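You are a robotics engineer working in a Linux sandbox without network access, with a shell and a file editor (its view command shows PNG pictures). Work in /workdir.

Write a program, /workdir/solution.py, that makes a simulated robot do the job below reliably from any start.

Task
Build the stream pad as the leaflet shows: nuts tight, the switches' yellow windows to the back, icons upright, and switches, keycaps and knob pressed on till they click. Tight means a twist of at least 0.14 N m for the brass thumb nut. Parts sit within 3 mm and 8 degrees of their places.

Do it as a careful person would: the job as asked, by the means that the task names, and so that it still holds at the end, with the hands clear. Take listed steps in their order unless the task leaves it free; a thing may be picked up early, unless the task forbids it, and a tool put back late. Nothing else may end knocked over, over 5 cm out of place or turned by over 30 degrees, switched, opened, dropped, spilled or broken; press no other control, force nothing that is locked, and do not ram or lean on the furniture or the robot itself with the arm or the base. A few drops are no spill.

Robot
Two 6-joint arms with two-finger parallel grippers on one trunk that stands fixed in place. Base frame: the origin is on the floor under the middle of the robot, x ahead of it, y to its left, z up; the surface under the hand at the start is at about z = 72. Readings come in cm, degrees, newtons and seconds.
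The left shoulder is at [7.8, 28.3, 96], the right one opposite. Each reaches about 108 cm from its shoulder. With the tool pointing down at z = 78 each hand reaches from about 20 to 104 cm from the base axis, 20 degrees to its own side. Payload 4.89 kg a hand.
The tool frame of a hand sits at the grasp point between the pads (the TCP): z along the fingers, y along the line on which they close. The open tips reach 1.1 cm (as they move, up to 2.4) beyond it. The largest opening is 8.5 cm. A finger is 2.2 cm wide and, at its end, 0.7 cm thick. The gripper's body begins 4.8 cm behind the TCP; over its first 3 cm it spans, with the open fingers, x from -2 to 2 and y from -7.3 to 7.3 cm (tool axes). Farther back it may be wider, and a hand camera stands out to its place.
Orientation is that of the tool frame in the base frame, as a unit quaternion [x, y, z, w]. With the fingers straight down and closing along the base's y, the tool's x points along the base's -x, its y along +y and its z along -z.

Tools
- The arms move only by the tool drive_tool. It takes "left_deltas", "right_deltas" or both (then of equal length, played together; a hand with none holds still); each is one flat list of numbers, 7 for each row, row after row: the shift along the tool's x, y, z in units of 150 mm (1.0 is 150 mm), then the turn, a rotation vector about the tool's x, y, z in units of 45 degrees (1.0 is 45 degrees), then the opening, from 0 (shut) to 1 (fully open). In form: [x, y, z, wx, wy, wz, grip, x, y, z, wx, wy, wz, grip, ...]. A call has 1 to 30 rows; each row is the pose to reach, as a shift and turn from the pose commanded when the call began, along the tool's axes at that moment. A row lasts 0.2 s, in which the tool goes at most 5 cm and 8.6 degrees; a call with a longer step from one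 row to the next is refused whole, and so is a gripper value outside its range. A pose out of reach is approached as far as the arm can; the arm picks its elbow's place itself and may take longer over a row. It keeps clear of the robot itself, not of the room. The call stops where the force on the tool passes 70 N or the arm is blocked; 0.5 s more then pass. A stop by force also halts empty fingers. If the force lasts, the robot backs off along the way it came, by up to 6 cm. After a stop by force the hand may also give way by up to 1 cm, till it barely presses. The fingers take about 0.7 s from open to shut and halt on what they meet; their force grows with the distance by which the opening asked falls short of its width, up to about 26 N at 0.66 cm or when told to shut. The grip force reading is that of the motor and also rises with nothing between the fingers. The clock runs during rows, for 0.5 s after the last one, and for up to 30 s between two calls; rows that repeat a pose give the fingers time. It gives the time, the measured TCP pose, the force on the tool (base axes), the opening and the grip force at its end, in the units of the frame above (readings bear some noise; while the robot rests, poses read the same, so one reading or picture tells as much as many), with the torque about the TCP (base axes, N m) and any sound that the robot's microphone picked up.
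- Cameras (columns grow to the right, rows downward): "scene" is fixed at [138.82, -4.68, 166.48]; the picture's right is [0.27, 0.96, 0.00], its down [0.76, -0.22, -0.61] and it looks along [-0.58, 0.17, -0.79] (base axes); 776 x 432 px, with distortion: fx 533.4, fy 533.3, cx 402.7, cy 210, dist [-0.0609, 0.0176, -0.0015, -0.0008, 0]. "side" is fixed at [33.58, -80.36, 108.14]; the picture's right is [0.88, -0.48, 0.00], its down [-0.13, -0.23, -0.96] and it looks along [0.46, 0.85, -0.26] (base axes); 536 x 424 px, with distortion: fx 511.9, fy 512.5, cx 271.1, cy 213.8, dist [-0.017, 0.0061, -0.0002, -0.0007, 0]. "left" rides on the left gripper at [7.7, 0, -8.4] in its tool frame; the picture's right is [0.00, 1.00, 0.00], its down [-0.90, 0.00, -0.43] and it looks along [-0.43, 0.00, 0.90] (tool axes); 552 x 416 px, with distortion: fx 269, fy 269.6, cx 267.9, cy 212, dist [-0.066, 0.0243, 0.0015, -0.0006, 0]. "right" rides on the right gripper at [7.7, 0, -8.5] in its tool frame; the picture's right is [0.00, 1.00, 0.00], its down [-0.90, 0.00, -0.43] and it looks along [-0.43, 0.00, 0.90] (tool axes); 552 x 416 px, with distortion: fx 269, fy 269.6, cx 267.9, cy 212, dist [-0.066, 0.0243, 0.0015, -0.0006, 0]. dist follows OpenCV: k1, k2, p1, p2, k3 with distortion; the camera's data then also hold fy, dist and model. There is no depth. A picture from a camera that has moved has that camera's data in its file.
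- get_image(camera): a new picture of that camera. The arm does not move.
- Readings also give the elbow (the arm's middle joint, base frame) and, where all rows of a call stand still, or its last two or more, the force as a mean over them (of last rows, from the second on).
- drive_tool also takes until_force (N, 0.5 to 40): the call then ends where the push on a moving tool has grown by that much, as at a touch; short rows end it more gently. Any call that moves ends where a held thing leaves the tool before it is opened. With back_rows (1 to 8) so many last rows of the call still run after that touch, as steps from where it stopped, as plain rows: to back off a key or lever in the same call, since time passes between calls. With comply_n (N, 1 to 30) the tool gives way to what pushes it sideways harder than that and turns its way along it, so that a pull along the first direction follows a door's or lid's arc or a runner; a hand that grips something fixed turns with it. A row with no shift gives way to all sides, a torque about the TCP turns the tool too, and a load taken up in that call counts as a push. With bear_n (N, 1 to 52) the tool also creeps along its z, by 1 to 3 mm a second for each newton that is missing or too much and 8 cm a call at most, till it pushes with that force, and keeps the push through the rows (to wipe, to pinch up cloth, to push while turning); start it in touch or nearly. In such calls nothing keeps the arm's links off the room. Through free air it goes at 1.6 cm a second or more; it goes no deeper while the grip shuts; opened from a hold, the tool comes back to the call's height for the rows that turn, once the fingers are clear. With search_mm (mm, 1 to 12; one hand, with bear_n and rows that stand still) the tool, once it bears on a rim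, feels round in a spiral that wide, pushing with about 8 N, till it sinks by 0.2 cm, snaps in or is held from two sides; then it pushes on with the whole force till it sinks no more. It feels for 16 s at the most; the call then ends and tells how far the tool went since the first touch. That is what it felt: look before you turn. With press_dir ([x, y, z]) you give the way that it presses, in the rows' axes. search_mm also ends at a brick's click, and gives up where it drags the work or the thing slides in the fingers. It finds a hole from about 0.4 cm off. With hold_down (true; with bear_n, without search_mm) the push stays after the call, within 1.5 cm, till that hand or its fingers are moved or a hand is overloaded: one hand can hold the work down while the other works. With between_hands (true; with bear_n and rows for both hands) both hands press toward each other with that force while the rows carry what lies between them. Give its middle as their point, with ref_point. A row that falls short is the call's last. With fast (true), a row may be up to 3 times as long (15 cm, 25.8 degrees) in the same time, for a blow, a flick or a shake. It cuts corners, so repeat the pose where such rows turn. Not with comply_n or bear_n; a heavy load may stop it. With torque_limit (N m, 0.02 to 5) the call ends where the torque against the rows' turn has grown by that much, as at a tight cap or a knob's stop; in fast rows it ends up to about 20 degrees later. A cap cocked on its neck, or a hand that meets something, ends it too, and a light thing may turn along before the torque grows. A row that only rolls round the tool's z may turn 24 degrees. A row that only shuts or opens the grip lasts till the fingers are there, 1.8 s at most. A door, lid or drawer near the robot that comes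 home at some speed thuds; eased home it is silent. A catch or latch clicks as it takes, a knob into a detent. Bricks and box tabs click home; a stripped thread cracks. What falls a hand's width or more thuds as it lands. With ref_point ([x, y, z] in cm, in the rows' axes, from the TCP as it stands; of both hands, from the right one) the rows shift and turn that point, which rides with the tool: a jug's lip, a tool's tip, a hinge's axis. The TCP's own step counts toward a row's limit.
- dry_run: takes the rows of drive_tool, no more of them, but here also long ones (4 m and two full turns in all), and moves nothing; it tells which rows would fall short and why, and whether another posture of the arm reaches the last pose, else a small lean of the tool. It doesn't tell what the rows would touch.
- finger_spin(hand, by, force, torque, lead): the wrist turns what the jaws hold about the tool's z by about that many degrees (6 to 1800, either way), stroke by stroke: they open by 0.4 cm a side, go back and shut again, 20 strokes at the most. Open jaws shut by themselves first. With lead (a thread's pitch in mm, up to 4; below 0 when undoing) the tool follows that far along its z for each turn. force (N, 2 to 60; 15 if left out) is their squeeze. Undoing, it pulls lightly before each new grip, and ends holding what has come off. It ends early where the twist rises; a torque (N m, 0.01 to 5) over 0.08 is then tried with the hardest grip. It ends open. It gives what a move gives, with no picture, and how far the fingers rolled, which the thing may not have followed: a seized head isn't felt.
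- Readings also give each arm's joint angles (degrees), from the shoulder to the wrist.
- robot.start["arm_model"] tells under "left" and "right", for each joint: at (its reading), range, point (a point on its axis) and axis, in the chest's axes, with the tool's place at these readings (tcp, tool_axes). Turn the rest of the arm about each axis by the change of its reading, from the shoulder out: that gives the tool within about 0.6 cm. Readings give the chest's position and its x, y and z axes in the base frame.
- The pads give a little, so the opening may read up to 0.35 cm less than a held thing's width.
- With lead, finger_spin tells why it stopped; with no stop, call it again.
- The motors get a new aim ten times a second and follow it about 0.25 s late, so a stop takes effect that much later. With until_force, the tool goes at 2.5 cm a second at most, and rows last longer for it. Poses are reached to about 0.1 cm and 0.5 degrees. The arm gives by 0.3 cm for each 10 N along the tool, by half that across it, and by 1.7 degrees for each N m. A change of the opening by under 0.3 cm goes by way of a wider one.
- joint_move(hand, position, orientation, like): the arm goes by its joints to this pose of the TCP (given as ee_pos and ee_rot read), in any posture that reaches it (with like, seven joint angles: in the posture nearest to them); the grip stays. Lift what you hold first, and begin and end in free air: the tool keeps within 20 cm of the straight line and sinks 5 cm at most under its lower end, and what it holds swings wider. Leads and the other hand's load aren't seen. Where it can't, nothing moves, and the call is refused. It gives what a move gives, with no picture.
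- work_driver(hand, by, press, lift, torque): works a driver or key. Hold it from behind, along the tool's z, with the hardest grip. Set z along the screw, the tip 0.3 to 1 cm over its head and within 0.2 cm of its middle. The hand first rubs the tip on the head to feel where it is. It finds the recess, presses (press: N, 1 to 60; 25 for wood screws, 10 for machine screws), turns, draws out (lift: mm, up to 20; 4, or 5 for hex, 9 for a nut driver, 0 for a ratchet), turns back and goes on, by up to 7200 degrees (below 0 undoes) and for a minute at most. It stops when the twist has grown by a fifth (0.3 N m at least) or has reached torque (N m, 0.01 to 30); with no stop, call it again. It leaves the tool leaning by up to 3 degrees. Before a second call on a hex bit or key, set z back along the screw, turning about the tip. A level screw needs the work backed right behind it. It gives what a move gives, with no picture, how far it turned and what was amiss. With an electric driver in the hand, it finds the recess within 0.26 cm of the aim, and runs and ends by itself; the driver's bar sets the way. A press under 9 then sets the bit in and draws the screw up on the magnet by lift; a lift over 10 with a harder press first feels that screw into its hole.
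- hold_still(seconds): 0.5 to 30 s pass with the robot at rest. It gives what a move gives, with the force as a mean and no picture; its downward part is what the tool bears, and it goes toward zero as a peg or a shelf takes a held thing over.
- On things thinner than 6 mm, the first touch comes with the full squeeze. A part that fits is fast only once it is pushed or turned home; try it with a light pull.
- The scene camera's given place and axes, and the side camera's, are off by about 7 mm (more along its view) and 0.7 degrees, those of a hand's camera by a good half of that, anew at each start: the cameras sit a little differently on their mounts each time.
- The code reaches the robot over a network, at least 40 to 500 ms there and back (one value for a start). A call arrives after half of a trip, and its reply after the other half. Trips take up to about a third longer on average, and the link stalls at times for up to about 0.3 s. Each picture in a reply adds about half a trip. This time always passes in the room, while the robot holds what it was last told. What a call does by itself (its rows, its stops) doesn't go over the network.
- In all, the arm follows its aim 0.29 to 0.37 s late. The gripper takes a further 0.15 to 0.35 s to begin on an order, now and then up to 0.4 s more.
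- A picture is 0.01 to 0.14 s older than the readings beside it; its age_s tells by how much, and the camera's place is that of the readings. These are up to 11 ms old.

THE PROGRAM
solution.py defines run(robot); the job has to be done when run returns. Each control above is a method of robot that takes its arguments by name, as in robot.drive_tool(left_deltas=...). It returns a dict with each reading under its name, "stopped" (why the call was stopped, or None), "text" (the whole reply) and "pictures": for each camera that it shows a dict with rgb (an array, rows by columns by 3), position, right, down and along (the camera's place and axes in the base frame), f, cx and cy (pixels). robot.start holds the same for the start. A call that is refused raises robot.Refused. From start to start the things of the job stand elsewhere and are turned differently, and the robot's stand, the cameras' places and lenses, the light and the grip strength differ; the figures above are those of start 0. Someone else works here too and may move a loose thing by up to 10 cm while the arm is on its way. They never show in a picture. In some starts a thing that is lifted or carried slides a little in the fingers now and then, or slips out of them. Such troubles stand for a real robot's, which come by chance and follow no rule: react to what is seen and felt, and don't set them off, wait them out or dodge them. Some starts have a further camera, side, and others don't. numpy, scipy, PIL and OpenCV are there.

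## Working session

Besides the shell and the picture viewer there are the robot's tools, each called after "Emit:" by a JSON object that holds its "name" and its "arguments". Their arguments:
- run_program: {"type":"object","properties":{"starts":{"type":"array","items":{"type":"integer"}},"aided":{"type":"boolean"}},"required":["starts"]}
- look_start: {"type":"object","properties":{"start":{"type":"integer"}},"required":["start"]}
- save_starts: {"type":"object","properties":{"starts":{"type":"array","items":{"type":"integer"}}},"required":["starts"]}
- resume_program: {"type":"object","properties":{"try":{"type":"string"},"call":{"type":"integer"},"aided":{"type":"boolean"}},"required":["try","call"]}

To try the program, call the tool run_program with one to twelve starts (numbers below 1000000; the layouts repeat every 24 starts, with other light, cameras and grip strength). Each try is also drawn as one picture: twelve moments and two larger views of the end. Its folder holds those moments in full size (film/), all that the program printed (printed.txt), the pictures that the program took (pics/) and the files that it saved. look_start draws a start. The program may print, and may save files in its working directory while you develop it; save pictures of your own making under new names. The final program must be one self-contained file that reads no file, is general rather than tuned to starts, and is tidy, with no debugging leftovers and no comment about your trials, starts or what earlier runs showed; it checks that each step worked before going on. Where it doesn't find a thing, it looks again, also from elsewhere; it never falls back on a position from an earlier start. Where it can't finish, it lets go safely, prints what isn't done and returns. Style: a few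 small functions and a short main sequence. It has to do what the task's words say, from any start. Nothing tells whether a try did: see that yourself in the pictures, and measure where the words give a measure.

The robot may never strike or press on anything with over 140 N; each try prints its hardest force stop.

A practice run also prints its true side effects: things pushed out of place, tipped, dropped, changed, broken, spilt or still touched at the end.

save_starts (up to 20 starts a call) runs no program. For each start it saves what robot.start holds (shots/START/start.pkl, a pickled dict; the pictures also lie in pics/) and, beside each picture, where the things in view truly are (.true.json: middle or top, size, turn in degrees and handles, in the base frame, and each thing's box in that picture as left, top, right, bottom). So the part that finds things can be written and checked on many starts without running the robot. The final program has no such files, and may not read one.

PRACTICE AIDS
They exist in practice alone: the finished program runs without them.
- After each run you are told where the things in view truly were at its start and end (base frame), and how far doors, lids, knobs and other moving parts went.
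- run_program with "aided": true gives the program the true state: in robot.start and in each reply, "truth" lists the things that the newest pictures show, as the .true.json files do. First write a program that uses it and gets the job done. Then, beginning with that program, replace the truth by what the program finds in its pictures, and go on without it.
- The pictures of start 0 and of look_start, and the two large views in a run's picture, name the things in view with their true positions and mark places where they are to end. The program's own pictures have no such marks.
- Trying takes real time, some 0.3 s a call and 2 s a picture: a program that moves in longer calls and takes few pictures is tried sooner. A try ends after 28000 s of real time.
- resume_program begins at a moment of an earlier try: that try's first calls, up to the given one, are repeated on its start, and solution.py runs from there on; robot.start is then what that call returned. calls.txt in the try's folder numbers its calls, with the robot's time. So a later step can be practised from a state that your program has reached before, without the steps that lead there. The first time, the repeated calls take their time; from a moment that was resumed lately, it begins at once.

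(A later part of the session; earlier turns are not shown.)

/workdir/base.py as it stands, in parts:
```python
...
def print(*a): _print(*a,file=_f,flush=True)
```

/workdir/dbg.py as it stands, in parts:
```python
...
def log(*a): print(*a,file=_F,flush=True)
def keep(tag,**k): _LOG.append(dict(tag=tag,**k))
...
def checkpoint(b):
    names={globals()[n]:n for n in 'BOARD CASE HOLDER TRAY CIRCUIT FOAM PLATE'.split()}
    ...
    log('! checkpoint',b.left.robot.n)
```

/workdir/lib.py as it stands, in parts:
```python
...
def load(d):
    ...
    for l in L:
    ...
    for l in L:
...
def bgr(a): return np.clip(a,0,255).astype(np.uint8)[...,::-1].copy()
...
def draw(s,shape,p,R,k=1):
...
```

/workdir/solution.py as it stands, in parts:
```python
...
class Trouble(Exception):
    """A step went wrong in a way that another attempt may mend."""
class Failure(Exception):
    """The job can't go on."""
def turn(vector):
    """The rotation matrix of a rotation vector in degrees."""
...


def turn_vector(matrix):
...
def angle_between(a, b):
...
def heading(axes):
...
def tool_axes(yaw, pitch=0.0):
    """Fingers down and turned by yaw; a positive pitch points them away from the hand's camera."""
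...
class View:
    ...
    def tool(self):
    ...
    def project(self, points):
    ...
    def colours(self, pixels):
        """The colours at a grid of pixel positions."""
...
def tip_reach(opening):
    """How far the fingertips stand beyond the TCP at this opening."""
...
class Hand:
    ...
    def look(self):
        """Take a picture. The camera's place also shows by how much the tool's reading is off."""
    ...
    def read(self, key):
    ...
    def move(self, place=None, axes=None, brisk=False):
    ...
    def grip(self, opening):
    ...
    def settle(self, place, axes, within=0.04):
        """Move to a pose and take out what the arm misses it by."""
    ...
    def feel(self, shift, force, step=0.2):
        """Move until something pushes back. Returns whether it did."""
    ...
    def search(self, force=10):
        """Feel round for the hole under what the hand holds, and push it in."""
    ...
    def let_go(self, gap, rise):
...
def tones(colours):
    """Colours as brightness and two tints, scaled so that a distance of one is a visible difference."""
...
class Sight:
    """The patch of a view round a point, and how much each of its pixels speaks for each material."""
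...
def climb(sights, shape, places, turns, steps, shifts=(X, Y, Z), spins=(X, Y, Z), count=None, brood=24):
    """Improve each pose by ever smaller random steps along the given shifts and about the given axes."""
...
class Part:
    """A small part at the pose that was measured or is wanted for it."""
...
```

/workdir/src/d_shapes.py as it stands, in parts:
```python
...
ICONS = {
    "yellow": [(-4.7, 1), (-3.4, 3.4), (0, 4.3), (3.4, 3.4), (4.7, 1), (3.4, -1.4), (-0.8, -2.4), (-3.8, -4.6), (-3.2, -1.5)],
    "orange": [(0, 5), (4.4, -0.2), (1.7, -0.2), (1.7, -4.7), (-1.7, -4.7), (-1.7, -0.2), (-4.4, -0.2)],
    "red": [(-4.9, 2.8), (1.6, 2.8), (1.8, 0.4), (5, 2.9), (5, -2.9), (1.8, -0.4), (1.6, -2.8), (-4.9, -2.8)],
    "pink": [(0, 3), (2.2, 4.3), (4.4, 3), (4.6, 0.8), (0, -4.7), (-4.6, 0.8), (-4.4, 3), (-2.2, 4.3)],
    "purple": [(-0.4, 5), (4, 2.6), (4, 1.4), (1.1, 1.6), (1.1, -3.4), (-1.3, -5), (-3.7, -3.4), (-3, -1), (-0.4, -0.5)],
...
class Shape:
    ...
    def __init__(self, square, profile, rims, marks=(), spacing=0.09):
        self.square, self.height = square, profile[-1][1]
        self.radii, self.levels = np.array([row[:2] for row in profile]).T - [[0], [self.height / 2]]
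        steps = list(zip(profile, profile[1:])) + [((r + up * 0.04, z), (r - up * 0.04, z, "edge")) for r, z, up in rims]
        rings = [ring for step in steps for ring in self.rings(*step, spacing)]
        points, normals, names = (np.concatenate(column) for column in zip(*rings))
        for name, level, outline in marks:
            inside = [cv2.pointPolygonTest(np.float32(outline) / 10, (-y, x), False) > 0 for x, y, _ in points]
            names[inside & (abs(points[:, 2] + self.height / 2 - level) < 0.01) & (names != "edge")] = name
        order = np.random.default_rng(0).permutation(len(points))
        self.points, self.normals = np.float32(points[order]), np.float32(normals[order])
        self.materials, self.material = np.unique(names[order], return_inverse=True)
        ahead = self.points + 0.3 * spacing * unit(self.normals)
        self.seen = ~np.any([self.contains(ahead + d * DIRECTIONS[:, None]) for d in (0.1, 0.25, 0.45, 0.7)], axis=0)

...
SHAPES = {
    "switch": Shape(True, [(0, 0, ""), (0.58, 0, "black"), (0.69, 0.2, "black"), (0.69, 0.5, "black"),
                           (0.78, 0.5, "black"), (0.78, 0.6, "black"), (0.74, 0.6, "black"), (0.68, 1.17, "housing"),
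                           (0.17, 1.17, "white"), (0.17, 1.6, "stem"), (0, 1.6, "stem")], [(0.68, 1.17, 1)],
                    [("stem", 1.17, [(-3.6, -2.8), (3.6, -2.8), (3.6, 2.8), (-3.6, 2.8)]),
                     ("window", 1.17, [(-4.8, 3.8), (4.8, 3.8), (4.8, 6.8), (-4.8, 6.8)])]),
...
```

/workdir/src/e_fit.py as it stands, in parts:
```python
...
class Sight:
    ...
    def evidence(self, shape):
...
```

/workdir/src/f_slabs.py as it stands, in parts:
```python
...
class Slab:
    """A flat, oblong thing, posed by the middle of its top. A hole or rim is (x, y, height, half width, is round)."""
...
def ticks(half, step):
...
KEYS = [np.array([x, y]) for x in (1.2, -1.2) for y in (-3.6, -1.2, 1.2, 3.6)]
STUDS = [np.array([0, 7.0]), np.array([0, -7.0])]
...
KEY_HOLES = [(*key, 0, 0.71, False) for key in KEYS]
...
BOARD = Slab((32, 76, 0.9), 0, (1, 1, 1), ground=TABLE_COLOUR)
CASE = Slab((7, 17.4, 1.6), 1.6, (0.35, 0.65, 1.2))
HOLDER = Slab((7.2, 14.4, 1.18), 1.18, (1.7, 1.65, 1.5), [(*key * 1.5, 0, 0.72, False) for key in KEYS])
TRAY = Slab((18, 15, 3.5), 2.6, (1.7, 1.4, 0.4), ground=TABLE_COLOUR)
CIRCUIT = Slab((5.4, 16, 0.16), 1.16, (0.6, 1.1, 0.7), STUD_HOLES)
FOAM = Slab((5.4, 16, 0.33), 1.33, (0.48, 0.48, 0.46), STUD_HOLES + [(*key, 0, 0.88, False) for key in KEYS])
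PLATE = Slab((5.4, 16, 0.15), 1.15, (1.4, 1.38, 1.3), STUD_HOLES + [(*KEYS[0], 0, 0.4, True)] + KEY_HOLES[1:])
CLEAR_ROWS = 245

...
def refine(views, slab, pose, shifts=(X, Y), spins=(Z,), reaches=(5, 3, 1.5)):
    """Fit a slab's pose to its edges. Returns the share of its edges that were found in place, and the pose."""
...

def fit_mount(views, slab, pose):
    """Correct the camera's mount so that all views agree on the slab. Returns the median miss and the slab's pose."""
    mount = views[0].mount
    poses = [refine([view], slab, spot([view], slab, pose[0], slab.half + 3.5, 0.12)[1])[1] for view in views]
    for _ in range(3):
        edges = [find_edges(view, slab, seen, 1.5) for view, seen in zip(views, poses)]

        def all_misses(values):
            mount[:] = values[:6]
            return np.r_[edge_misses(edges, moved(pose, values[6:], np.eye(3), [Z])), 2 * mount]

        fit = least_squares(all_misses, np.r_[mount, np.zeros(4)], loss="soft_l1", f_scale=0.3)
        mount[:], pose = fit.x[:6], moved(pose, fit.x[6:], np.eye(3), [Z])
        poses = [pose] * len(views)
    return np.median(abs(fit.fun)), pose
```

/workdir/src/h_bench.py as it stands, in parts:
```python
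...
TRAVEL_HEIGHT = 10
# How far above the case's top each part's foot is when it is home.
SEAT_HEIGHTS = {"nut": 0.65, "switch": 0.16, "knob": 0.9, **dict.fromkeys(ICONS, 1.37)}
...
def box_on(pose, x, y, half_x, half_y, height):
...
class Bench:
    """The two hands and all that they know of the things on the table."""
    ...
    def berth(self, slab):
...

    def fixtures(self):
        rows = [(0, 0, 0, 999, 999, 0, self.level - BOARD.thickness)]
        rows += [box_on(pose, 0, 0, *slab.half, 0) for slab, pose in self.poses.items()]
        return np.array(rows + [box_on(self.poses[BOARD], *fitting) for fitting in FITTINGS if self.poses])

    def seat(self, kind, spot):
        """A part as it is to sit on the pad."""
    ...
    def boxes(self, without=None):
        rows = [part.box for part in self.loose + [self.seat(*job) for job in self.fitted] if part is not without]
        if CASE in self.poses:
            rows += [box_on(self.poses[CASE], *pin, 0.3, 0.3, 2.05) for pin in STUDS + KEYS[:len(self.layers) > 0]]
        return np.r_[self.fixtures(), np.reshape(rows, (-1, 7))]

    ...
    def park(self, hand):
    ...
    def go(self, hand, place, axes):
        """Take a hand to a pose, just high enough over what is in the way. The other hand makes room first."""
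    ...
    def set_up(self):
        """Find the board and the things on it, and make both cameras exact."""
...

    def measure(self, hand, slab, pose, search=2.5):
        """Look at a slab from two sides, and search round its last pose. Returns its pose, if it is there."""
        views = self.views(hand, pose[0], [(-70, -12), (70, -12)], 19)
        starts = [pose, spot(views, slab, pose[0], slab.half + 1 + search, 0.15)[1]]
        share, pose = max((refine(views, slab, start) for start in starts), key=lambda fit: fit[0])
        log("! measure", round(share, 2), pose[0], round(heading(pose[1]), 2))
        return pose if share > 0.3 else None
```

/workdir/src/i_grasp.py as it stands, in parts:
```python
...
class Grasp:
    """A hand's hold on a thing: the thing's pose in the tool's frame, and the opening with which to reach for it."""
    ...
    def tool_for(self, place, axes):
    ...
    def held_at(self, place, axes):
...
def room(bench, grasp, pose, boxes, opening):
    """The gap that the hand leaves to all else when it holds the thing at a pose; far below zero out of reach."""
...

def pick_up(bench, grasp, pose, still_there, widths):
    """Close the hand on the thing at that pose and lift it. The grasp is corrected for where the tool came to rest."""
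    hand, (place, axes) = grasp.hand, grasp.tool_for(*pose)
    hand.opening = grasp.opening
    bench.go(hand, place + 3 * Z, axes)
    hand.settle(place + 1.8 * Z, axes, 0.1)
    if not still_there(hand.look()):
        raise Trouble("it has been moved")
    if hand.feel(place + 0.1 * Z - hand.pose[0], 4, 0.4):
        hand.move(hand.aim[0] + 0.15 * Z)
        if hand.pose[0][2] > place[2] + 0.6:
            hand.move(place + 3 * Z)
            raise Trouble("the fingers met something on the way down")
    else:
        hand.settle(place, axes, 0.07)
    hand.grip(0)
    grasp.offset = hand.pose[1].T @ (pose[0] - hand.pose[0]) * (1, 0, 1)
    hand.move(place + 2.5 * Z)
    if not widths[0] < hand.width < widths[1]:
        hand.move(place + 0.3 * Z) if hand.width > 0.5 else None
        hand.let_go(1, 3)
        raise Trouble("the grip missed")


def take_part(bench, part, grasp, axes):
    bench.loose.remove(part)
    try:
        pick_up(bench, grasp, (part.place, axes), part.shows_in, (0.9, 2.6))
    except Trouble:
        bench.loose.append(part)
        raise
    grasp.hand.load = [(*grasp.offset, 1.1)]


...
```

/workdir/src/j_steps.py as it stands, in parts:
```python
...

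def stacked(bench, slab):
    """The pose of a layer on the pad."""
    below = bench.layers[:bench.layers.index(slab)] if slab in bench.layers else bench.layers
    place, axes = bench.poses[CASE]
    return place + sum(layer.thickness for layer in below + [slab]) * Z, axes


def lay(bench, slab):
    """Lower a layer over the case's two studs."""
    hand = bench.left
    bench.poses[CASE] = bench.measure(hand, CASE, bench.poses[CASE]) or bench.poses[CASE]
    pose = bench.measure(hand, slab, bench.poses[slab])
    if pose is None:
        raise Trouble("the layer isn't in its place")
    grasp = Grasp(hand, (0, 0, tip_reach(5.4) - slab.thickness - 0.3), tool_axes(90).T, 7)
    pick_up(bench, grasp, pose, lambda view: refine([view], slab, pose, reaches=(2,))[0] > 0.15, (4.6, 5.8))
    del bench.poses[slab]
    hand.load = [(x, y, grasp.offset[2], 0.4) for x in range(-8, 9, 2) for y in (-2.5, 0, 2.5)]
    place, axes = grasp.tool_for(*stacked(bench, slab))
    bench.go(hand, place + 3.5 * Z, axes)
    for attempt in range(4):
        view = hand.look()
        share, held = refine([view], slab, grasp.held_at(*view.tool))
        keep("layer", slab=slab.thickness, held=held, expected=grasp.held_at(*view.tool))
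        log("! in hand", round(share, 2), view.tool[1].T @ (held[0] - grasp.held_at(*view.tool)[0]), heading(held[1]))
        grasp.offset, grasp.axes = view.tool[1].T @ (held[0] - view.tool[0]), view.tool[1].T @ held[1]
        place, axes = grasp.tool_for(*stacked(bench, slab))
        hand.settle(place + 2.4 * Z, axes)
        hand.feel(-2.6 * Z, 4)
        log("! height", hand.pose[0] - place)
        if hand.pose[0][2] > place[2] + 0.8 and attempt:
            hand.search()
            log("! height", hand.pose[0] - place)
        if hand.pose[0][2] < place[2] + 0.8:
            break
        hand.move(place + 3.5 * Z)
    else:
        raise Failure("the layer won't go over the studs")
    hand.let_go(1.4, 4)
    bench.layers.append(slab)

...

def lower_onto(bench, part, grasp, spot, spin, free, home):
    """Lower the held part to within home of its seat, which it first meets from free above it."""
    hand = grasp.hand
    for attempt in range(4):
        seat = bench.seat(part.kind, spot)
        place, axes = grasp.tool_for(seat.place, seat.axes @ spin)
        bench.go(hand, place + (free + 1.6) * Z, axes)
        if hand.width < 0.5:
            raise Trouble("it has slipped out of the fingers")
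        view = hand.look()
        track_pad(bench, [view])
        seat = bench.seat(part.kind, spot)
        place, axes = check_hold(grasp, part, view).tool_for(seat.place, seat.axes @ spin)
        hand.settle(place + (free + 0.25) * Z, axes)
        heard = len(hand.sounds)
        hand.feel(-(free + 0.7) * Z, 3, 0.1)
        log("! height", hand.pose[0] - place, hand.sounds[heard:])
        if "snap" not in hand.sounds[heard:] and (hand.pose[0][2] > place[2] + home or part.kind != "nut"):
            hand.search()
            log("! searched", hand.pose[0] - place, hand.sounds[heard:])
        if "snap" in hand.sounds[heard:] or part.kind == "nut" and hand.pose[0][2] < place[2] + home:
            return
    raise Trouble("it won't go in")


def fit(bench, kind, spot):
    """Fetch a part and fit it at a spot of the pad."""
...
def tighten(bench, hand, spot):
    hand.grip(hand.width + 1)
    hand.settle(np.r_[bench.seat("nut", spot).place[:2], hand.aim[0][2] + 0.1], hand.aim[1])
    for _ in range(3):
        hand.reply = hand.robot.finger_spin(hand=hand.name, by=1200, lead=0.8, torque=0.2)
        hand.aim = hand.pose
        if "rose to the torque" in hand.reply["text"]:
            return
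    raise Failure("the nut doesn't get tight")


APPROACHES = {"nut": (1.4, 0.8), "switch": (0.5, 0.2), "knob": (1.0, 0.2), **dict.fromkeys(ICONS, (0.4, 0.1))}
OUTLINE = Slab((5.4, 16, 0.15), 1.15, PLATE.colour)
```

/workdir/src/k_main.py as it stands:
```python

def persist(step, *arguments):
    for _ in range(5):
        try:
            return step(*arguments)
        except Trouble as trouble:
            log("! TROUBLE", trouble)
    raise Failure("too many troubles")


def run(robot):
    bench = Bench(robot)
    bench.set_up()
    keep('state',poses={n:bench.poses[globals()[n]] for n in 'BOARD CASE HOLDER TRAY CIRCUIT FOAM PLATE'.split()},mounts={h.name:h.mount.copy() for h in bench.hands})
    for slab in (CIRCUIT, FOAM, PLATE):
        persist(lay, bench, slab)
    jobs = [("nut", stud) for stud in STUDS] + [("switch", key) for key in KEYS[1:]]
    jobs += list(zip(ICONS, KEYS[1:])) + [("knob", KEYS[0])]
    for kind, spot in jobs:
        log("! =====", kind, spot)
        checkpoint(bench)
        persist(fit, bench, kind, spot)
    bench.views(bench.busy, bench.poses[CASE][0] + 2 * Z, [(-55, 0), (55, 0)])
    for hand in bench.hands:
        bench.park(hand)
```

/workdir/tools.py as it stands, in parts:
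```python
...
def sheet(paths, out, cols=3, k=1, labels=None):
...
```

```bash
cd /workdir && python3 - <<'E'
s=open('src/f_slabs.py').read()
s=s.replace("CASE = Slab((7, 17.4, 1.6)","CASE = Slab((6.95, 17.3, 1.6)").replace("(0.6, 1.1, 0.7), STUD","(0.65, 1.05, 0.72), STUD").replace("CIRCUIT = Slab((5.4, 16, 0.16), 1.16","CIRCUIT = Slab((5.4, 16, 0.16), 1.14")
s=s.replace('''def fit_mount(''','''def has_colour(views, slab, pose):
    """Whether the slab's borders at that pose look more like it than like any other piece of the pad."""
    points = pose[0] + np.array([(x, y, 0) for x in (-2.35, 2.35) for y in range(-7, 8)]) @ pose[1].T
    seen = tones(np.median([view.colours(view.project(points)[None])[0] for view in views], axis=(0, 1)))
    return slab is min((CASE, *LAYERS), key=lambda other: np.linalg.norm(tones(np.array(other.colour)) - seen))


def fit_slab(views, slab, pose, reaches=(5, 3, 1.5)):
    """Like refine, for a slab that may lie aslant; one of the wrong colour counts for nothing."""
    free = ((X, Y), (Z,)) if slab is CASE else ((X, Y, Z), (X, Y, Z))
    share, pose = refine(views, slab, pose, *free, reaches)
    return share * has_colour(views, slab, pose), pose


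def search_slab(views, slab, middle, level):
    """The best fit of a slab that has been moved or dropped somewhere round a point."""
    fits = []
    for height in [middle[2]] if slab is CASE else level + np.array([0.2, 1.3, 2.5, 3.6]):
        _, (place, axes) = spot(views, slab, np.r_[middle[:2], height], (22, 22), 0.25, range(-60, 61, 5))
        for slope in (0, -12, 12):
            fits.append(fit_slab(views, slab, (place, axes @ turn(slope * X * (slab is not CASE))), (10, 6, 3, 1.5)))
    return max(fits, key=lambda fit: fit[0])


def fit_mount(''')
s=s.replace("CLEAR_ROWS = 245","LAYERS = (CIRCUIT, FOAM, PLATE)\nCLEAR_ROWS = 245")
open('src/f_slabs.py','w').write(s)

s=open('src/h_bench.py').read()
a=s.index('    def measure(')
s=s[:a]+'''    def locate(self, slab):
        """Measure a slab where it was last known. If it isn't there, search round that place from higher up."""
        last = pose = self.poses[slab]
        for distance in (26, 34, 42, None):
            views = self.views(self.left, pose[0], [(-70, -12), (70, -12)], 19)
            share, pose = max((fit_slab(views, slab, pose, (reach, 3, 1.5)) for reach in (4, 9)), key=lambda fit: fit[0])
            log("! locate", round(share, 2), pose[0], turn_vector(pose[1]))
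            if share > 0.45:
                self.poses[slab] = pose
                return pose
            if distance:
                views = self.views(self.left, last[0], [(-20, -12), (-100, -12), (60, -12)], distance)
                share, pose = search_slab(views, slab, last[0], self.level)
                log("! searched", round(share, 2), pose[0], turn_vector(pose[1]))
        raise Failure("a piece of the pad isn't to be seen")

    def track_pad(self, views):
        """Follow the pad, which a push may shift, by the rims of the plate, its holes and what is on it."""
        rims = {tuple(hole[:2]): hole for hole in KEY_HOLES[1:]}
        for kind, spot in self.fitted:
            half, height, _ = SHAPES[kind].rims[0]
            rims[tuple(spot)] = *spot, SEAT_HEIGHTS[kind] + height - STACK_HEIGHT, half, not SHAPES[kind].square
        place, axes = self.poses[CASE]
        pad = Slab((*PLATE.half * 2, 0), 0, PLATE.colour, rims.values())
        fits = [refine(views, pad, (place + STACK_HEIGHT * Z, axes), reaches=(reach, 2.5, 1.5)) for reach in (3, 6, 12)]
        share, (top, axes) = max(fits, key=lambda fit: fit[0])
        log("! pad", round(share, 2), top - place, round(heading(axes), 2))
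        if share < 0.2:
            raise Trouble("the pad isn't where it was")
        self.poses[CASE] = top - STACK_HEIGHT * Z, axes
'''
s=s.replace("# How far above the case's top each","STACK_HEIGHT = sum(layer.thickness for layer in LAYERS)\n# How far above the case's top each")
s=s.replace('''        rows += [box_on(pose, 0, 0, *slab.half, 0) for slab, pose in self.poses.items()]''','''        rows += [box_on(pose, 0, 0, *slab.half, abs(pose[1][2, :2]) @ slab.half) for slab, pose in self.poses.items()
                 if slab is not without]''').replace("def fixtures(self):","def fixtures(self, without=None):").replace("np.r_[self.fixtures(), np","np.r_[self.fixtures(without), np")
open('src/h_bench.py','w').write(s)

s=open('src/d_shapes.py').read()
s=s.replace("self.square, self.height = square, profile[-1][1]","self.square, self.height, self.rims = square, profile[-1][1], rims")
open('src/d_shapes.py','w').write(s)

s=open('src/i_grasp.py').read()
a=s.index('def pick_up('); b=s.index('def take_part(')
s=s[:a]+'''def pick_up(bench, grasp, pose, still_there, widths):
    """Close the hand on the thing at that pose and lift it. The grasp is corrected for where the tool came to rest."""
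    hand, (place, axes) = grasp.hand, grasp.tool_for(*pose)
    hand.opening = grasp.opening
    bench.go(hand, place + 3 * Z, axes)
    hand.move(place + 1.8 * Z)
    if not still_there(hand.look()):
        raise Trouble("it has been moved")
    hand.settle(place + 1.8 * Z, axes, 0.1)
    if hand.feel(place + 0.1 * Z - hand.pose[0], 4, 0.3):
        hand.move(hand.aim[0] + 0.1 * Z)
        if hand.pose[0][2] > place[2] + 0.75:
            hand.move(place + 3 * Z)
            raise Trouble("the fingers met something on the way down")
    else:
        hand.settle(place, axes, 0.07)
    hand.grip(0)
    grasp.offset = hand.pose[1].T @ (pose[0] - hand.pose[0]) * (1, 0, 1)
    if not widths[0] < hand.width < widths[1]:
        hand.let_go(1, 3)
        raise Trouble("the grip missed")
    hand.move(place + 2.5 * Z)


'''+s[b:]
open('src/i_grasp.py','w').write(s)

s=open('src/j_steps.py').read()
a=s.index('def stacked('); b=s.index('def lower_onto(')
s=s[:a]+'''def stacked(bench, slab):
    """The pose of the next layer on the pad."""
    place, axes = bench.poses[CASE]
    return place + sum(layer.thickness for layer in bench.layers + [slab]) * Z, axes


def layer_grasp(bench, slab):
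    """A grasp across a layer, as near its middle as there is room, with the fingertips a little below it."""
    pose, boxes, options = bench.poses[slab], bench.boxes(slab), []
    for aside, below, opening in itertools.product((0, 2, -2, 4, -4, 5.5, -5.5), (0.3, 0.15, 0), (7, 6.1)):
        grasp = Grasp(bench.left, (aside, 0, tip_reach(5.4) - slab.thickness - below), tool_axes(90).T, opening)
        gap = room(bench, grasp, pose, boxes, opening)
        options.append((5 * min(gap, 0.3) + 2 * below + 0.2 * opening - 0.15 * abs(aside), grasp))
    return max(options, key=lambda option: option[0])[1]


def lower_layer(bench, slab, grasp):
    """Lower the held layer over the studs. Returns whether it went."""
    hand = grasp.hand
    for _ in range(3):
        place, axes = grasp.tool_for(*stacked(bench, slab))
        bench.go(hand, place + 3.5 * Z, axes)
        view = hand.look()
        (place, axes), tool = grasp.held_at(*view.tool), view.tool[1]
        fits = [refine([view], slab, (place + shift * tool[:, 0], axes), tool.T, tool.T[1:], (8, 3, 1.5)) for shift in (0, -0.6, 0.6)]
        share, held = max(fits, key=lambda fit: fit[0])
        log("! in hand", round(share, 2), tool.T @ (held[0] - place), turn_vector(held[1] @ axes.T))
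        if share < 0.3:
            return False
        grasp.offset, grasp.axes = tool.T @ (held[0] - view.tool[0]), tool.T @ held[1]
        place, axes = grasp.tool_for(*stacked(bench, slab))
        hand.settle(place + 2.3 * Z, axes)
        hand.feel(-2.5 * Z, 5)
        log("! height", hand.pose[0] - place)
        if hand.pose[0][2] > place[2] + 0.8:
            hand.search()
            log("! height", hand.pose[0] - place)
        if hand.pose[0][2] < place[2] + 0.8:
            return True
    return False


def lay(bench, slab):
    """Put a layer on the pad and see that it lies flat there."""
    if not bench.layers:
        bench.locate(CASE)
    pose, grasp = bench.locate(slab), layer_grasp(bench, slab)
    hand = grasp.hand
    pick_up(bench, grasp, pose, lambda view: refine([view], slab, pose, reaches=(2,))[0] > 0.15, (4.6, 5.8))
    del bench.poses[slab]
    hand.load = [(x + grasp.offset[0], y, grasp.offset[2], 0.4) for x in range(-8, 9, 2) for y in (-2.5, 0, 2.5)]
    try:
        if not lower_layer(bench, slab, grasp):
            place, axes = grasp.tool_for(*bench.berth(slab))
            bench.go(hand, place + 1.5 * Z, axes)
            hand.feel(-2 * Z, 3)
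    finally:
        bench.poses[slab] = grasp.held_at(*hand.pose)
        hand.let_go(1.4, 4)
    (place, axes), home = bench.locate(slab), stacked(bench, slab)[0]
    if np.linalg.norm((place - home)[:2]) > 1.5 or abs(place[2] - home[2]) > 0.25 or angle_between(axes[:, 2], Z) > 2.5:
        if bench.layers:
            bench.locate(bench.layers[-1])
        raise Trouble("the layer doesn't lie flat on the pad")
    bench.poses[CASE] = np.r_[place[:2], bench.poses[CASE][0][2]], turn(heading(axes) * Z)
    bench.layers.append(slab)


def check_hold(grasp, part, view):
    """Measure how the part sits between the fingers. Returns the corrected grasp."""
    (place, axes), tool = grasp.held_at(*view.tool), view.tool[1]
    starts = place + np.outer(ticks(0.95, 0.3), tool[:, 0]), np.tile(axes, (7, 1, 1))
    scores, places, turns = climb([Sight(view, place, shaded=True)], part.shape, *starts,
                                  np.geomspace(0.12, 0.015, 12), tool.T[:2], tool.T[1:2])
    shift, lean = tool.T @ (places[0] - place), angle_between(turns[0][:, 2], axes[:, 2])
    log("! hold", scores[0], shift, round(lean), grasp.offset)
    keep("hold", kind=part.kind, expected=(place, axes), seen=(places[0], turns[0]))
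    if np.linalg.norm(shift) > 0.25 or lean > 12:
        raise Trouble("it has slid in the fingers")
    return Grasp(grasp.hand, grasp.offset + shift, grasp.axes, grasp.opening)


'''+s[b:]
s=s.replace("track_pad(bench, [view])","bench.track_pad([view])")
s=s.replace("hand.settle(np.r_[bench.seat(\"nut\", spot).place[:2], hand.aim[0][2] + 0.1], hand.aim[1])","hand.settle(bench.seat(\"nut\", spot).place + (tip_reach(2.2) + 0.3) * Z, hand.aim[1])")
s=s.replace('''OUTLINE = Slab((5.4, 16, 0.15), 1.15, PLATE.colour)
''','').replace('"nut": (1.4, 0.8)','"nut": (1.4, 0.95)')
open('src/j_steps.py','w').write(s)

open('src/k_main.py','w').write('''

def persist(step, *arguments):
    for _ in range(5):
        try:
            return step(*arguments)
        except Trouble as trouble:
            log("! TROUBLE", trouble)
    raise Failure("too many troubles")


def build(bench):
    for slab in LAYERS[len(bench.layers):]:
        checkpoint(bench)
        persist(lay, bench, slab)
    jobs = [("nut", stud) for stud in STUDS] + [("switch", key) for key in KEYS[1:]]
    jobs += list(zip(ICONS, KEYS[1:])) + [("knob", KEYS[0])]
    for kind, spot in jobs[len(bench.fitted):]:
        log("! =====", kind, spot)
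        checkpoint(bench)
        persist(fit, bench, kind, spot)
    bench.views(bench.busy, bench.poses[CASE][0] + 2 * Z, [(-55, 0), (55, 0)])
    for hand in bench.hands:
        bench.park(hand)


def run(robot):
    bench = Bench(robot)
    restore(bench) or bench.set_up()
    keep('state',mounts={h.name:h.mount.copy() for h in bench.hands})
    build(bench)
''')
E
cat >> dbg.py <<'E'
def restore(b):
    if not _RESUME: return False
    c=[l for l in _pickle.load(open('/workdir/runs/%s/log.pkl'%_RESUME[0],'rb')) if l['tag']=='check' and l['n']==_RESUME[1]][0] if isinstance(_RESUME,tuple) else _pickle.loads(_RESUME)
    b.poses={globals()[n]:p for n,p in c['poses'].items()}; b.loose=[Part(*p) for p in c['loose']]; b.fitted=c['fitted']; b.layers=[globals()[n] for n in c['layers']]
    for h in b.hands: h.__dict__.update(c['hands'][h.name])
    b.busy=getattr(b,c['busy']); b.left.robot.n=c['n']
    return True
E
cat > mk.sh <<'E'
#!/bin/bash
# usage: mk.sh [experiment.py] [rundir call] -> solution.py with the development harness
cd /workdir
python3 - "$2" "$3" > tmp/arm.py <<'P'
import pickle,sys
print('_ARM=',pickle.load(open('shots/0/start.pkl','rb'))['arm_model'])
print('_RESUME=',pickle.dumps([l for l in pickle.load(open('runs/%s/log.pkl'%sys.argv[1],'rb')) if l['tag']=='check' and l['n']==int(sys.argv[2])][0]) if sys.argv[1] else None)
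P
cat src/*.py ${1:-e0.py} tmp/arm.py dbg.py > solution.py; python3 -m py_compile solution.py; python3 -m pyflakes solution.py 2>/dev/null | grep undefined; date
E
cat > last.sh <<'E'
#!/bin/bash
# last.sh dir [width] : main log lines;  add "v" as third argument for the moves too
cd /workdir; d=${1:-$(ls -d runs/* | tail -1)}; echo $d $(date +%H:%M)
if [ "$3" = v ]; then grep -a '!' $d/log.txt; else grep -a '^!\|^ *File\|Error\|Failure\|heard: [^s]\|left the tool\|blocked' $d/log.txt; fi | cut -c1-${2:-130}
E
./mk.sh e0.py 017_start0 219; sed -n 217,220p runs/017_start0/calls.txt
```

```text
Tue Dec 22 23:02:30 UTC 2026
217 618.9 s finger_spin
218 620.1 s drive_tool
219 621.1 s drive_tool
220 622.1 s drive_tool
```

Emit:
{"name": "resume_program", "arguments": {"try": "017_start0", "call": 219, "aided": true}}

```text
start 0: the program ran to its end; ended at 1432 s after 583 calls; force stops 0; side effects: none; picture: runs/018_start0/film.png
truly, at the start (base frame, cm): pad circuit board middle [71.7, 29.5, 74.8], turned -90.0 degrees; plate foam middle [80.7, 29.5, 74.1], turned -90.0 degrees; switch plate middle [89.7, 29.5, 74.0], turned -90.0 degrees; brass thumb nut middle [96.5, 13.2, 73.6], turned 162.0 degrees; brass thumb nut middle [89.1, 18.5, 73.6], turned 162.0 degrees; hot swap switch middle [88.7, -38.3, 72.8], turned 12.0 degrees; hot swap switch middle [94.2, -30.5, 73.7], turned -167.0 degrees; hot swap switch middle [80.5, -24.8, 73.7], turned 144.0 degrees; hot swap switch middle [93.0, -10.4, 73.7], turned 143.0 degrees; hot swap switch middle [63.6, -28.3, 72.8], turned 163.0 degrees; hot swap switch middle [94.4, 2.8, 73.7], turned 178.0 degrees; hot swap switch middle [98.9, -19.0, 72.8], turned -23.0 degrees; red icon keycap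 middle [71.1, -34.2, 73.4], turned 67.0 degrees; orange icon keycap middle [102.2, 10.9, 72.5], turned 179.0 degrees; yellow icon keycap middle [66.8, 6.3, 73.4], turned 79.0 degrees; green icon keycap middle [79.2, -17.9, 73.4], turned 143.0 degrees
truly, at the end (base frame, cm): pad circuit board middle [76.0, 1.5, 75.4], turned -89.0 degrees; plate foam middle [76.1, 1.5, 74.8], turned -90.0 degrees; switch plate middle [76.1, 1.5, 75.1], turned -90.0 degrees; brass thumb nut middle [76.0, 8.5, 75.8], turned 146.0 degrees; brass thumb nut middle [76.1, -5.5, 75.8], turned 121.0 degrees; hot swap switch middle [77.3, 0.3, 75.6], turned -88.0 degrees; hot swap switch middle [74.9, 2.7, 75.5], turned -90.0 degrees; hot swap switch middle [74.9, 0.3, 75.5], turned -90.0 degrees; hot swap switch middle [77.3, 5.1, 75.5], turned -89.0 degrees; hot swap switch middle [77.3, 2.7, 75.5], turned -90.0 degrees; hot swap switch middle [74.9, 5.1, 75.5], turned -89.0 degrees; hot swap switch middle [74.9, -2.1, 75.5], turned -90.0 degrees; red icon keycap middle [77.3, 5.1, 76.3], turned -89.0 degrees; orange icon keycap middle [77.3, 2.7, 76.3], turned -89.0 degrees; yellow icon keycap middle [77.3, 0.3, 76.5], turned -88.0 degrees; green icon keycap middle [74.9, 5.1, 76.3], turned -89.0 degrees
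```

```bash
cd /workdir && ./last.sh runs/018_start0 110 | grep -v checkpoint; grep -a "pop" runs/018_start0/log.txt | cut -c1-220; python3 - <<'E'
from lib import *
L=load('runs/018_start0'); P=[l for l in L if l['tag']=='pic']
sheet([bgr(l['v'].rgb[40:330,110:440]) for l in P[-2:]],'tmp/a.png',2,1.8)
E
```

```text
runs/018_start0 23:55
! ===== switch [ 1.2 -1.2]
! found switch [ 88.67 -38.41  72.78] tilt 0 yaw 102 score 2.2
! pad 0.53 [ 0.03 -0.06  0.64] 0.67
! hold 0.62355816 [-0.05  0.01  0.  ] 1 [0.   0.   2.39]
! height [ 0.03 -0.03 -0.01] ['snap']
! ===== switch [1.2 1.2]
! found switch [ 63.57 -28.39  72.78] tilt 0 yaw -107 score 2.3
! bring in right [0.7  0.   2.09] 2.559999942779542 tool z [-0.13  0.04 -0.99] end 8.0
! found switch [ 69.76 -22.44  73.68] tilt 0 yaw 90 score 2.1
! pad 0.58 [-0.07 -0.04  0.64] 0.58
! hold 0.5506483 [-0.07 -0.02 -0.  ] 4 [-0.01  0.    2.38]
! height [ 0.04 -0.07  0.12] []
! searched [ 0.02 -0.1   0.01] ['snap']
! ===== switch [1.2 3.6]
! found switch [ 92.97 -10.5   73.68] tilt 0 yaw -127 score 2.3
! bring in right [0.   0.   2.09] 2.5599999427795415 tool z [ 0.08  0.11 -0.99] end -8.0
! found switch [ 72.72 -13.46  73.68] tilt 0 yaw 0 score 2.1
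! pad 0.67 [-0.01  0.03  0.64] 0.69
! hold 0.49186018 [-0.07  0.   -0.  ] 3 [-0.02  0.    2.35]
! height [-0.    0.09  0.14] []
! searched [0.02 0.07 0.01] ['snap']
! ===== switch [-1.2 -3.6]
! found switch [94.37  2.7  73.68] tilt 0 yaw -92 score 2.2
! bring in left [0.   0.   2.09] 2.559999942779542 tool z [ 0.28 -0.01 -0.96] end -16.0
351 ! l t811  [88.52  1.99 78.14] F [0.  0.3 0.1] w 0.02 STOP stopped in row 1 (left hand): the held thing lef
! TROUBLE left hand: stopped in row 1 (left hand): the held thing left the tool; the commanded pose is now the
! found switch [ 98.88 -19.13  72.78] tilt 0 yaw 67 score 2.7
! bring in right [0.   0.   2.09] 2.559999942779542 tool z [ 0.25 -0.11 -0.96] end 16.0
! found switch [ 72.42 -13.29  73.68] tilt 0 yaw 90 score 2.1
! pad 0.65 [0.05 0.05 0.64] 0.36
! hold 0.4653222 [-0.04  0.01  0.  ] 0 [-0.05 -0.    2.41]
! height [-0.03 -0.03  0.38] []
! searched [-0.   -0.07  0.02] ['snap']
! ===== switch [-1.2 -1.2]
! found switch [ 94.62 -33.    73.74] tilt 18 yaw 89 score 0.9
! bring in right [0.   0.   2.09] 2.6969561174744414 tool z [ 0.   -0.14 -0.99] end 0.6018960658469901
! TROUBLE it has been moved
! found switch [ 80.47 -24.91  73.68] tilt 0 yaw -127 score 1.6
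! pad 0.54 [-0.01 -0.05  0.64] 0.26
! hold 0.31396103 [-0.07  0.01  0.  ] 0 [ 0.06 -0.    2.36]
! height [-0.02 -0.    0.19] []
! searched [-0.03  0.04  0.04] ['snap']
! ===== switch [-1.2  1.2]
! found switch [ 94.16 -30.6   73.68] tilt 0 yaw -76 score 0.8
! pad 0.54 [-0.02  0.02  0.64] 0.33
! hold 0.2421122 [-0.35  0.02 -0.  ] 27 [0.04 0.   2.4 ]
! trouble while holding: it has slid in the fingers
! TROUBLE it has slid in the fingers
! found switch [75.51 16.53 73.68] tilt 0 yaw -45 score 2.0
! pad 0.67 [-0.05  0.06  0.64] 0.38
! hold 0.3121911 [-0.04  0.04 -0.  ] 2 [ 0.03 -0.    2.43]
! height [ 0.04 -0.03  0.12] []
! searched [0.01 0.03 0.01] ['snap']
! ===== switch [-1.2  3.6]
! found switch [89.61 -0.6  73.59] tilt 100 yaw 25 score 1.6
! bring in left [0.   0.   2.59] 2.6431940038067454 tool z [ 0.39  0.36 -0.85] end -58.0
! TROUBLE it has been moved
! found switch [89.59 -0.57 73.6 ] tilt 101 yaw 133 score 1.6
! bring in left [0.   0.   2.59] 2.6013962464780116 tool z [ 0.39  0.36 -0.85] end -58.0
! TROUBLE it has been moved
! found switch [89.59 -0.6  73.6 ] tilt 101 yaw 21 score 1.6
! bring in left [0.   0.   2.59] 2.665017189790202 tool z [ 0.4   0.35 -0.85] end -58.0
! TROUBLE it has been moved
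! found switch [89.58 -0.58 73.6 ] tilt 100 yaw 133 score 1.6
! bring in left [0.   0.   2.59] 2.6120525894833273 tool z [ 0.39  0.36 -0.85] end -58.0
! found switch [87.65  1.75 73.68] tilt 0 yaw 86 score 2.1
! pad 0.54 [ 0.02 -0.01  0.64] 0.48
! hold 0.099696144 [ 0.02  0.02 -0.  ] 5 [-0.03  0.    2.33]
! height [-0.03  0.06  0.13] []
! searched [-0.02  0.05  0.01] ['snap']
! ===== yellow [ 1.2 -1.2]
! found yellow [66.76  6.27 73.36] tilt 0 yaw 170 score 3.0
! pad 0.55 [-0.04  0.02  0.64] 0.56
! hold 1.6005362 [ 0.02  0.02 -0.  ] 2 [ 0.06 -0.    2.51]
! height [-0.03 -0.04 -0.04] ['snap']
! ===== orange [1.2 1.2]
! found orange [102.11  10.93  72.46] tilt 0 yaw -90 score 3.4
! bring in left [0.   0.   2.59] 2.799999952316284 tool z [ 0.41 -0.   -0.91] end -24.0
! found orange [81.5  16.48 73.36] tilt 0 yaw 91 score 3.4
! pad 0.59 [ 0.06 -0.01  0.64] 0.58
! hold 2.332724 [-0.    0.02  0.  ] 3 [0.   0.   2.57]
! height [-0.05  0.01  0.  ] ['snap']
! ===== red [1.2 3.6]
! found red [ 71.07 -34.27  73.36] tilt 0 yaw 159 score 3.2
! pad 0.6 [-0.02 -0.03  0.64] 0.5
! hold 2.7968104 [-0.08 -0.    0.  ] 3 [-0.05 -0.    2.48]
! height [ 0.03  0.   -0.01] ['snap']
! ===== pink [-1.2 -3.6]
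! found pink [87.16 10.28 73.36] tilt 0 yaw 34 score 3.5
! pad 0.69 [-0.02  0.05  0.64] 0.45
! hold 3.1725836 [0.04 0.02 0.  ] 1 [0.01 0.   2.5 ]
! height [ 0.01  0.01 -0.03] ['snap']
! ===== purple [-1.2 -1.2]
! found purple [66.45 12.18 73.36] tilt 0 yaw 18 score 3.3
! pad 0.62 [ 0.03 -0.01  0.64] 0.26
! hold 2.4414115 [0.02 0.03 0.  ] 3 [0.11 0.   2.56]
! height [-0.02  0.04 -0.03] ['snap']
! ===== blue [-1.2  1.2]
! found blue [85.28 -8.2  73.36] tilt 0 yaw 105 score 3.4
! pad 0.64 [ 0.02 -0.07  0.64] 0.29
! hold 2.507655 [-0.07 -0.02 -0.  ] 2 [-0.01 -0.    2.55]
! height [ 0.06  0.02 -0.03] ['snap']
! ===== green [-1.2  3.6]
! found green [ 79.17 -17.99  73.36] tilt 0 yaw -126 score 3.4
! pad 0.66 [-0.01  0.03  0.64] 0.28
! hold 2.6199348 [-0.07 -0.    0.  ] 1 [ 0.05 -0.    2.51]
! height [-0.04  0.   -0.04] ['snap']
! ===== knob [ 1.2 -3.6]
! found knob [ 92.86 -20.72  73.73] tilt 0 yaw 40 score 2.3
! pad 0.7 [-0.02  0.01  0.64] 0.49
! hold 0.98959166 [-0.23 -0.    0.  ] 8 [-0.03  0.    2.63]
! height [ 0.07 -0.09 -0.17] ['snap']
795 ! r t1421  [77.19 -2.16 78.8 ] F [ 0.5 -1.9  1.9] w 2.2  heard: pop
! wall 2582 cpu 34
795 ! r t1421  [77.19 -2.16 78.8 ] F [ 0.5 -1.9  1.9] w 2.2  heard: pop
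```

View /workdir/tmp/a.png

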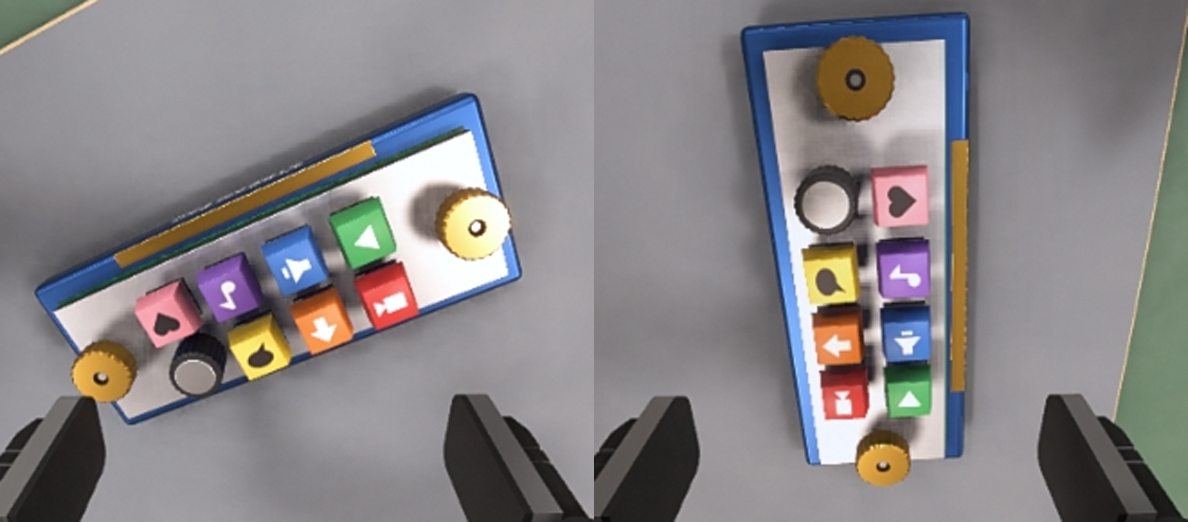

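```bash
cd /workdir && cat > t20.py <<'E'
from lib import *
L=load(sys.argv[1]); small=[]
for i,l in enumerate(L):
    if l['tag']=='hold' and l['kind'] in('switch','knob'):
        v=L[i-1]['v']; S=Sight(v,l['expected'][0],True); sh=SHAPES[l['kind']]; a=draw(S,sh,*l['seen'])
        e=S.evidence(sh); names=list(sh.materials)
        m=np.stack([e[names.index(n)] if n in names else e[0] for n in('stem','window','white')],-1)[25:-25,25:-25]
        small.append(np.concatenate([bgr(S.colours[25:-25,25:-25]*220),a[:,96:192],bgr(m*127+128)],1))
sheet(small,'tmp/a.png',3,1.45)
E
python3 t20.py runs/018_start0
```

```text
(no output)
```

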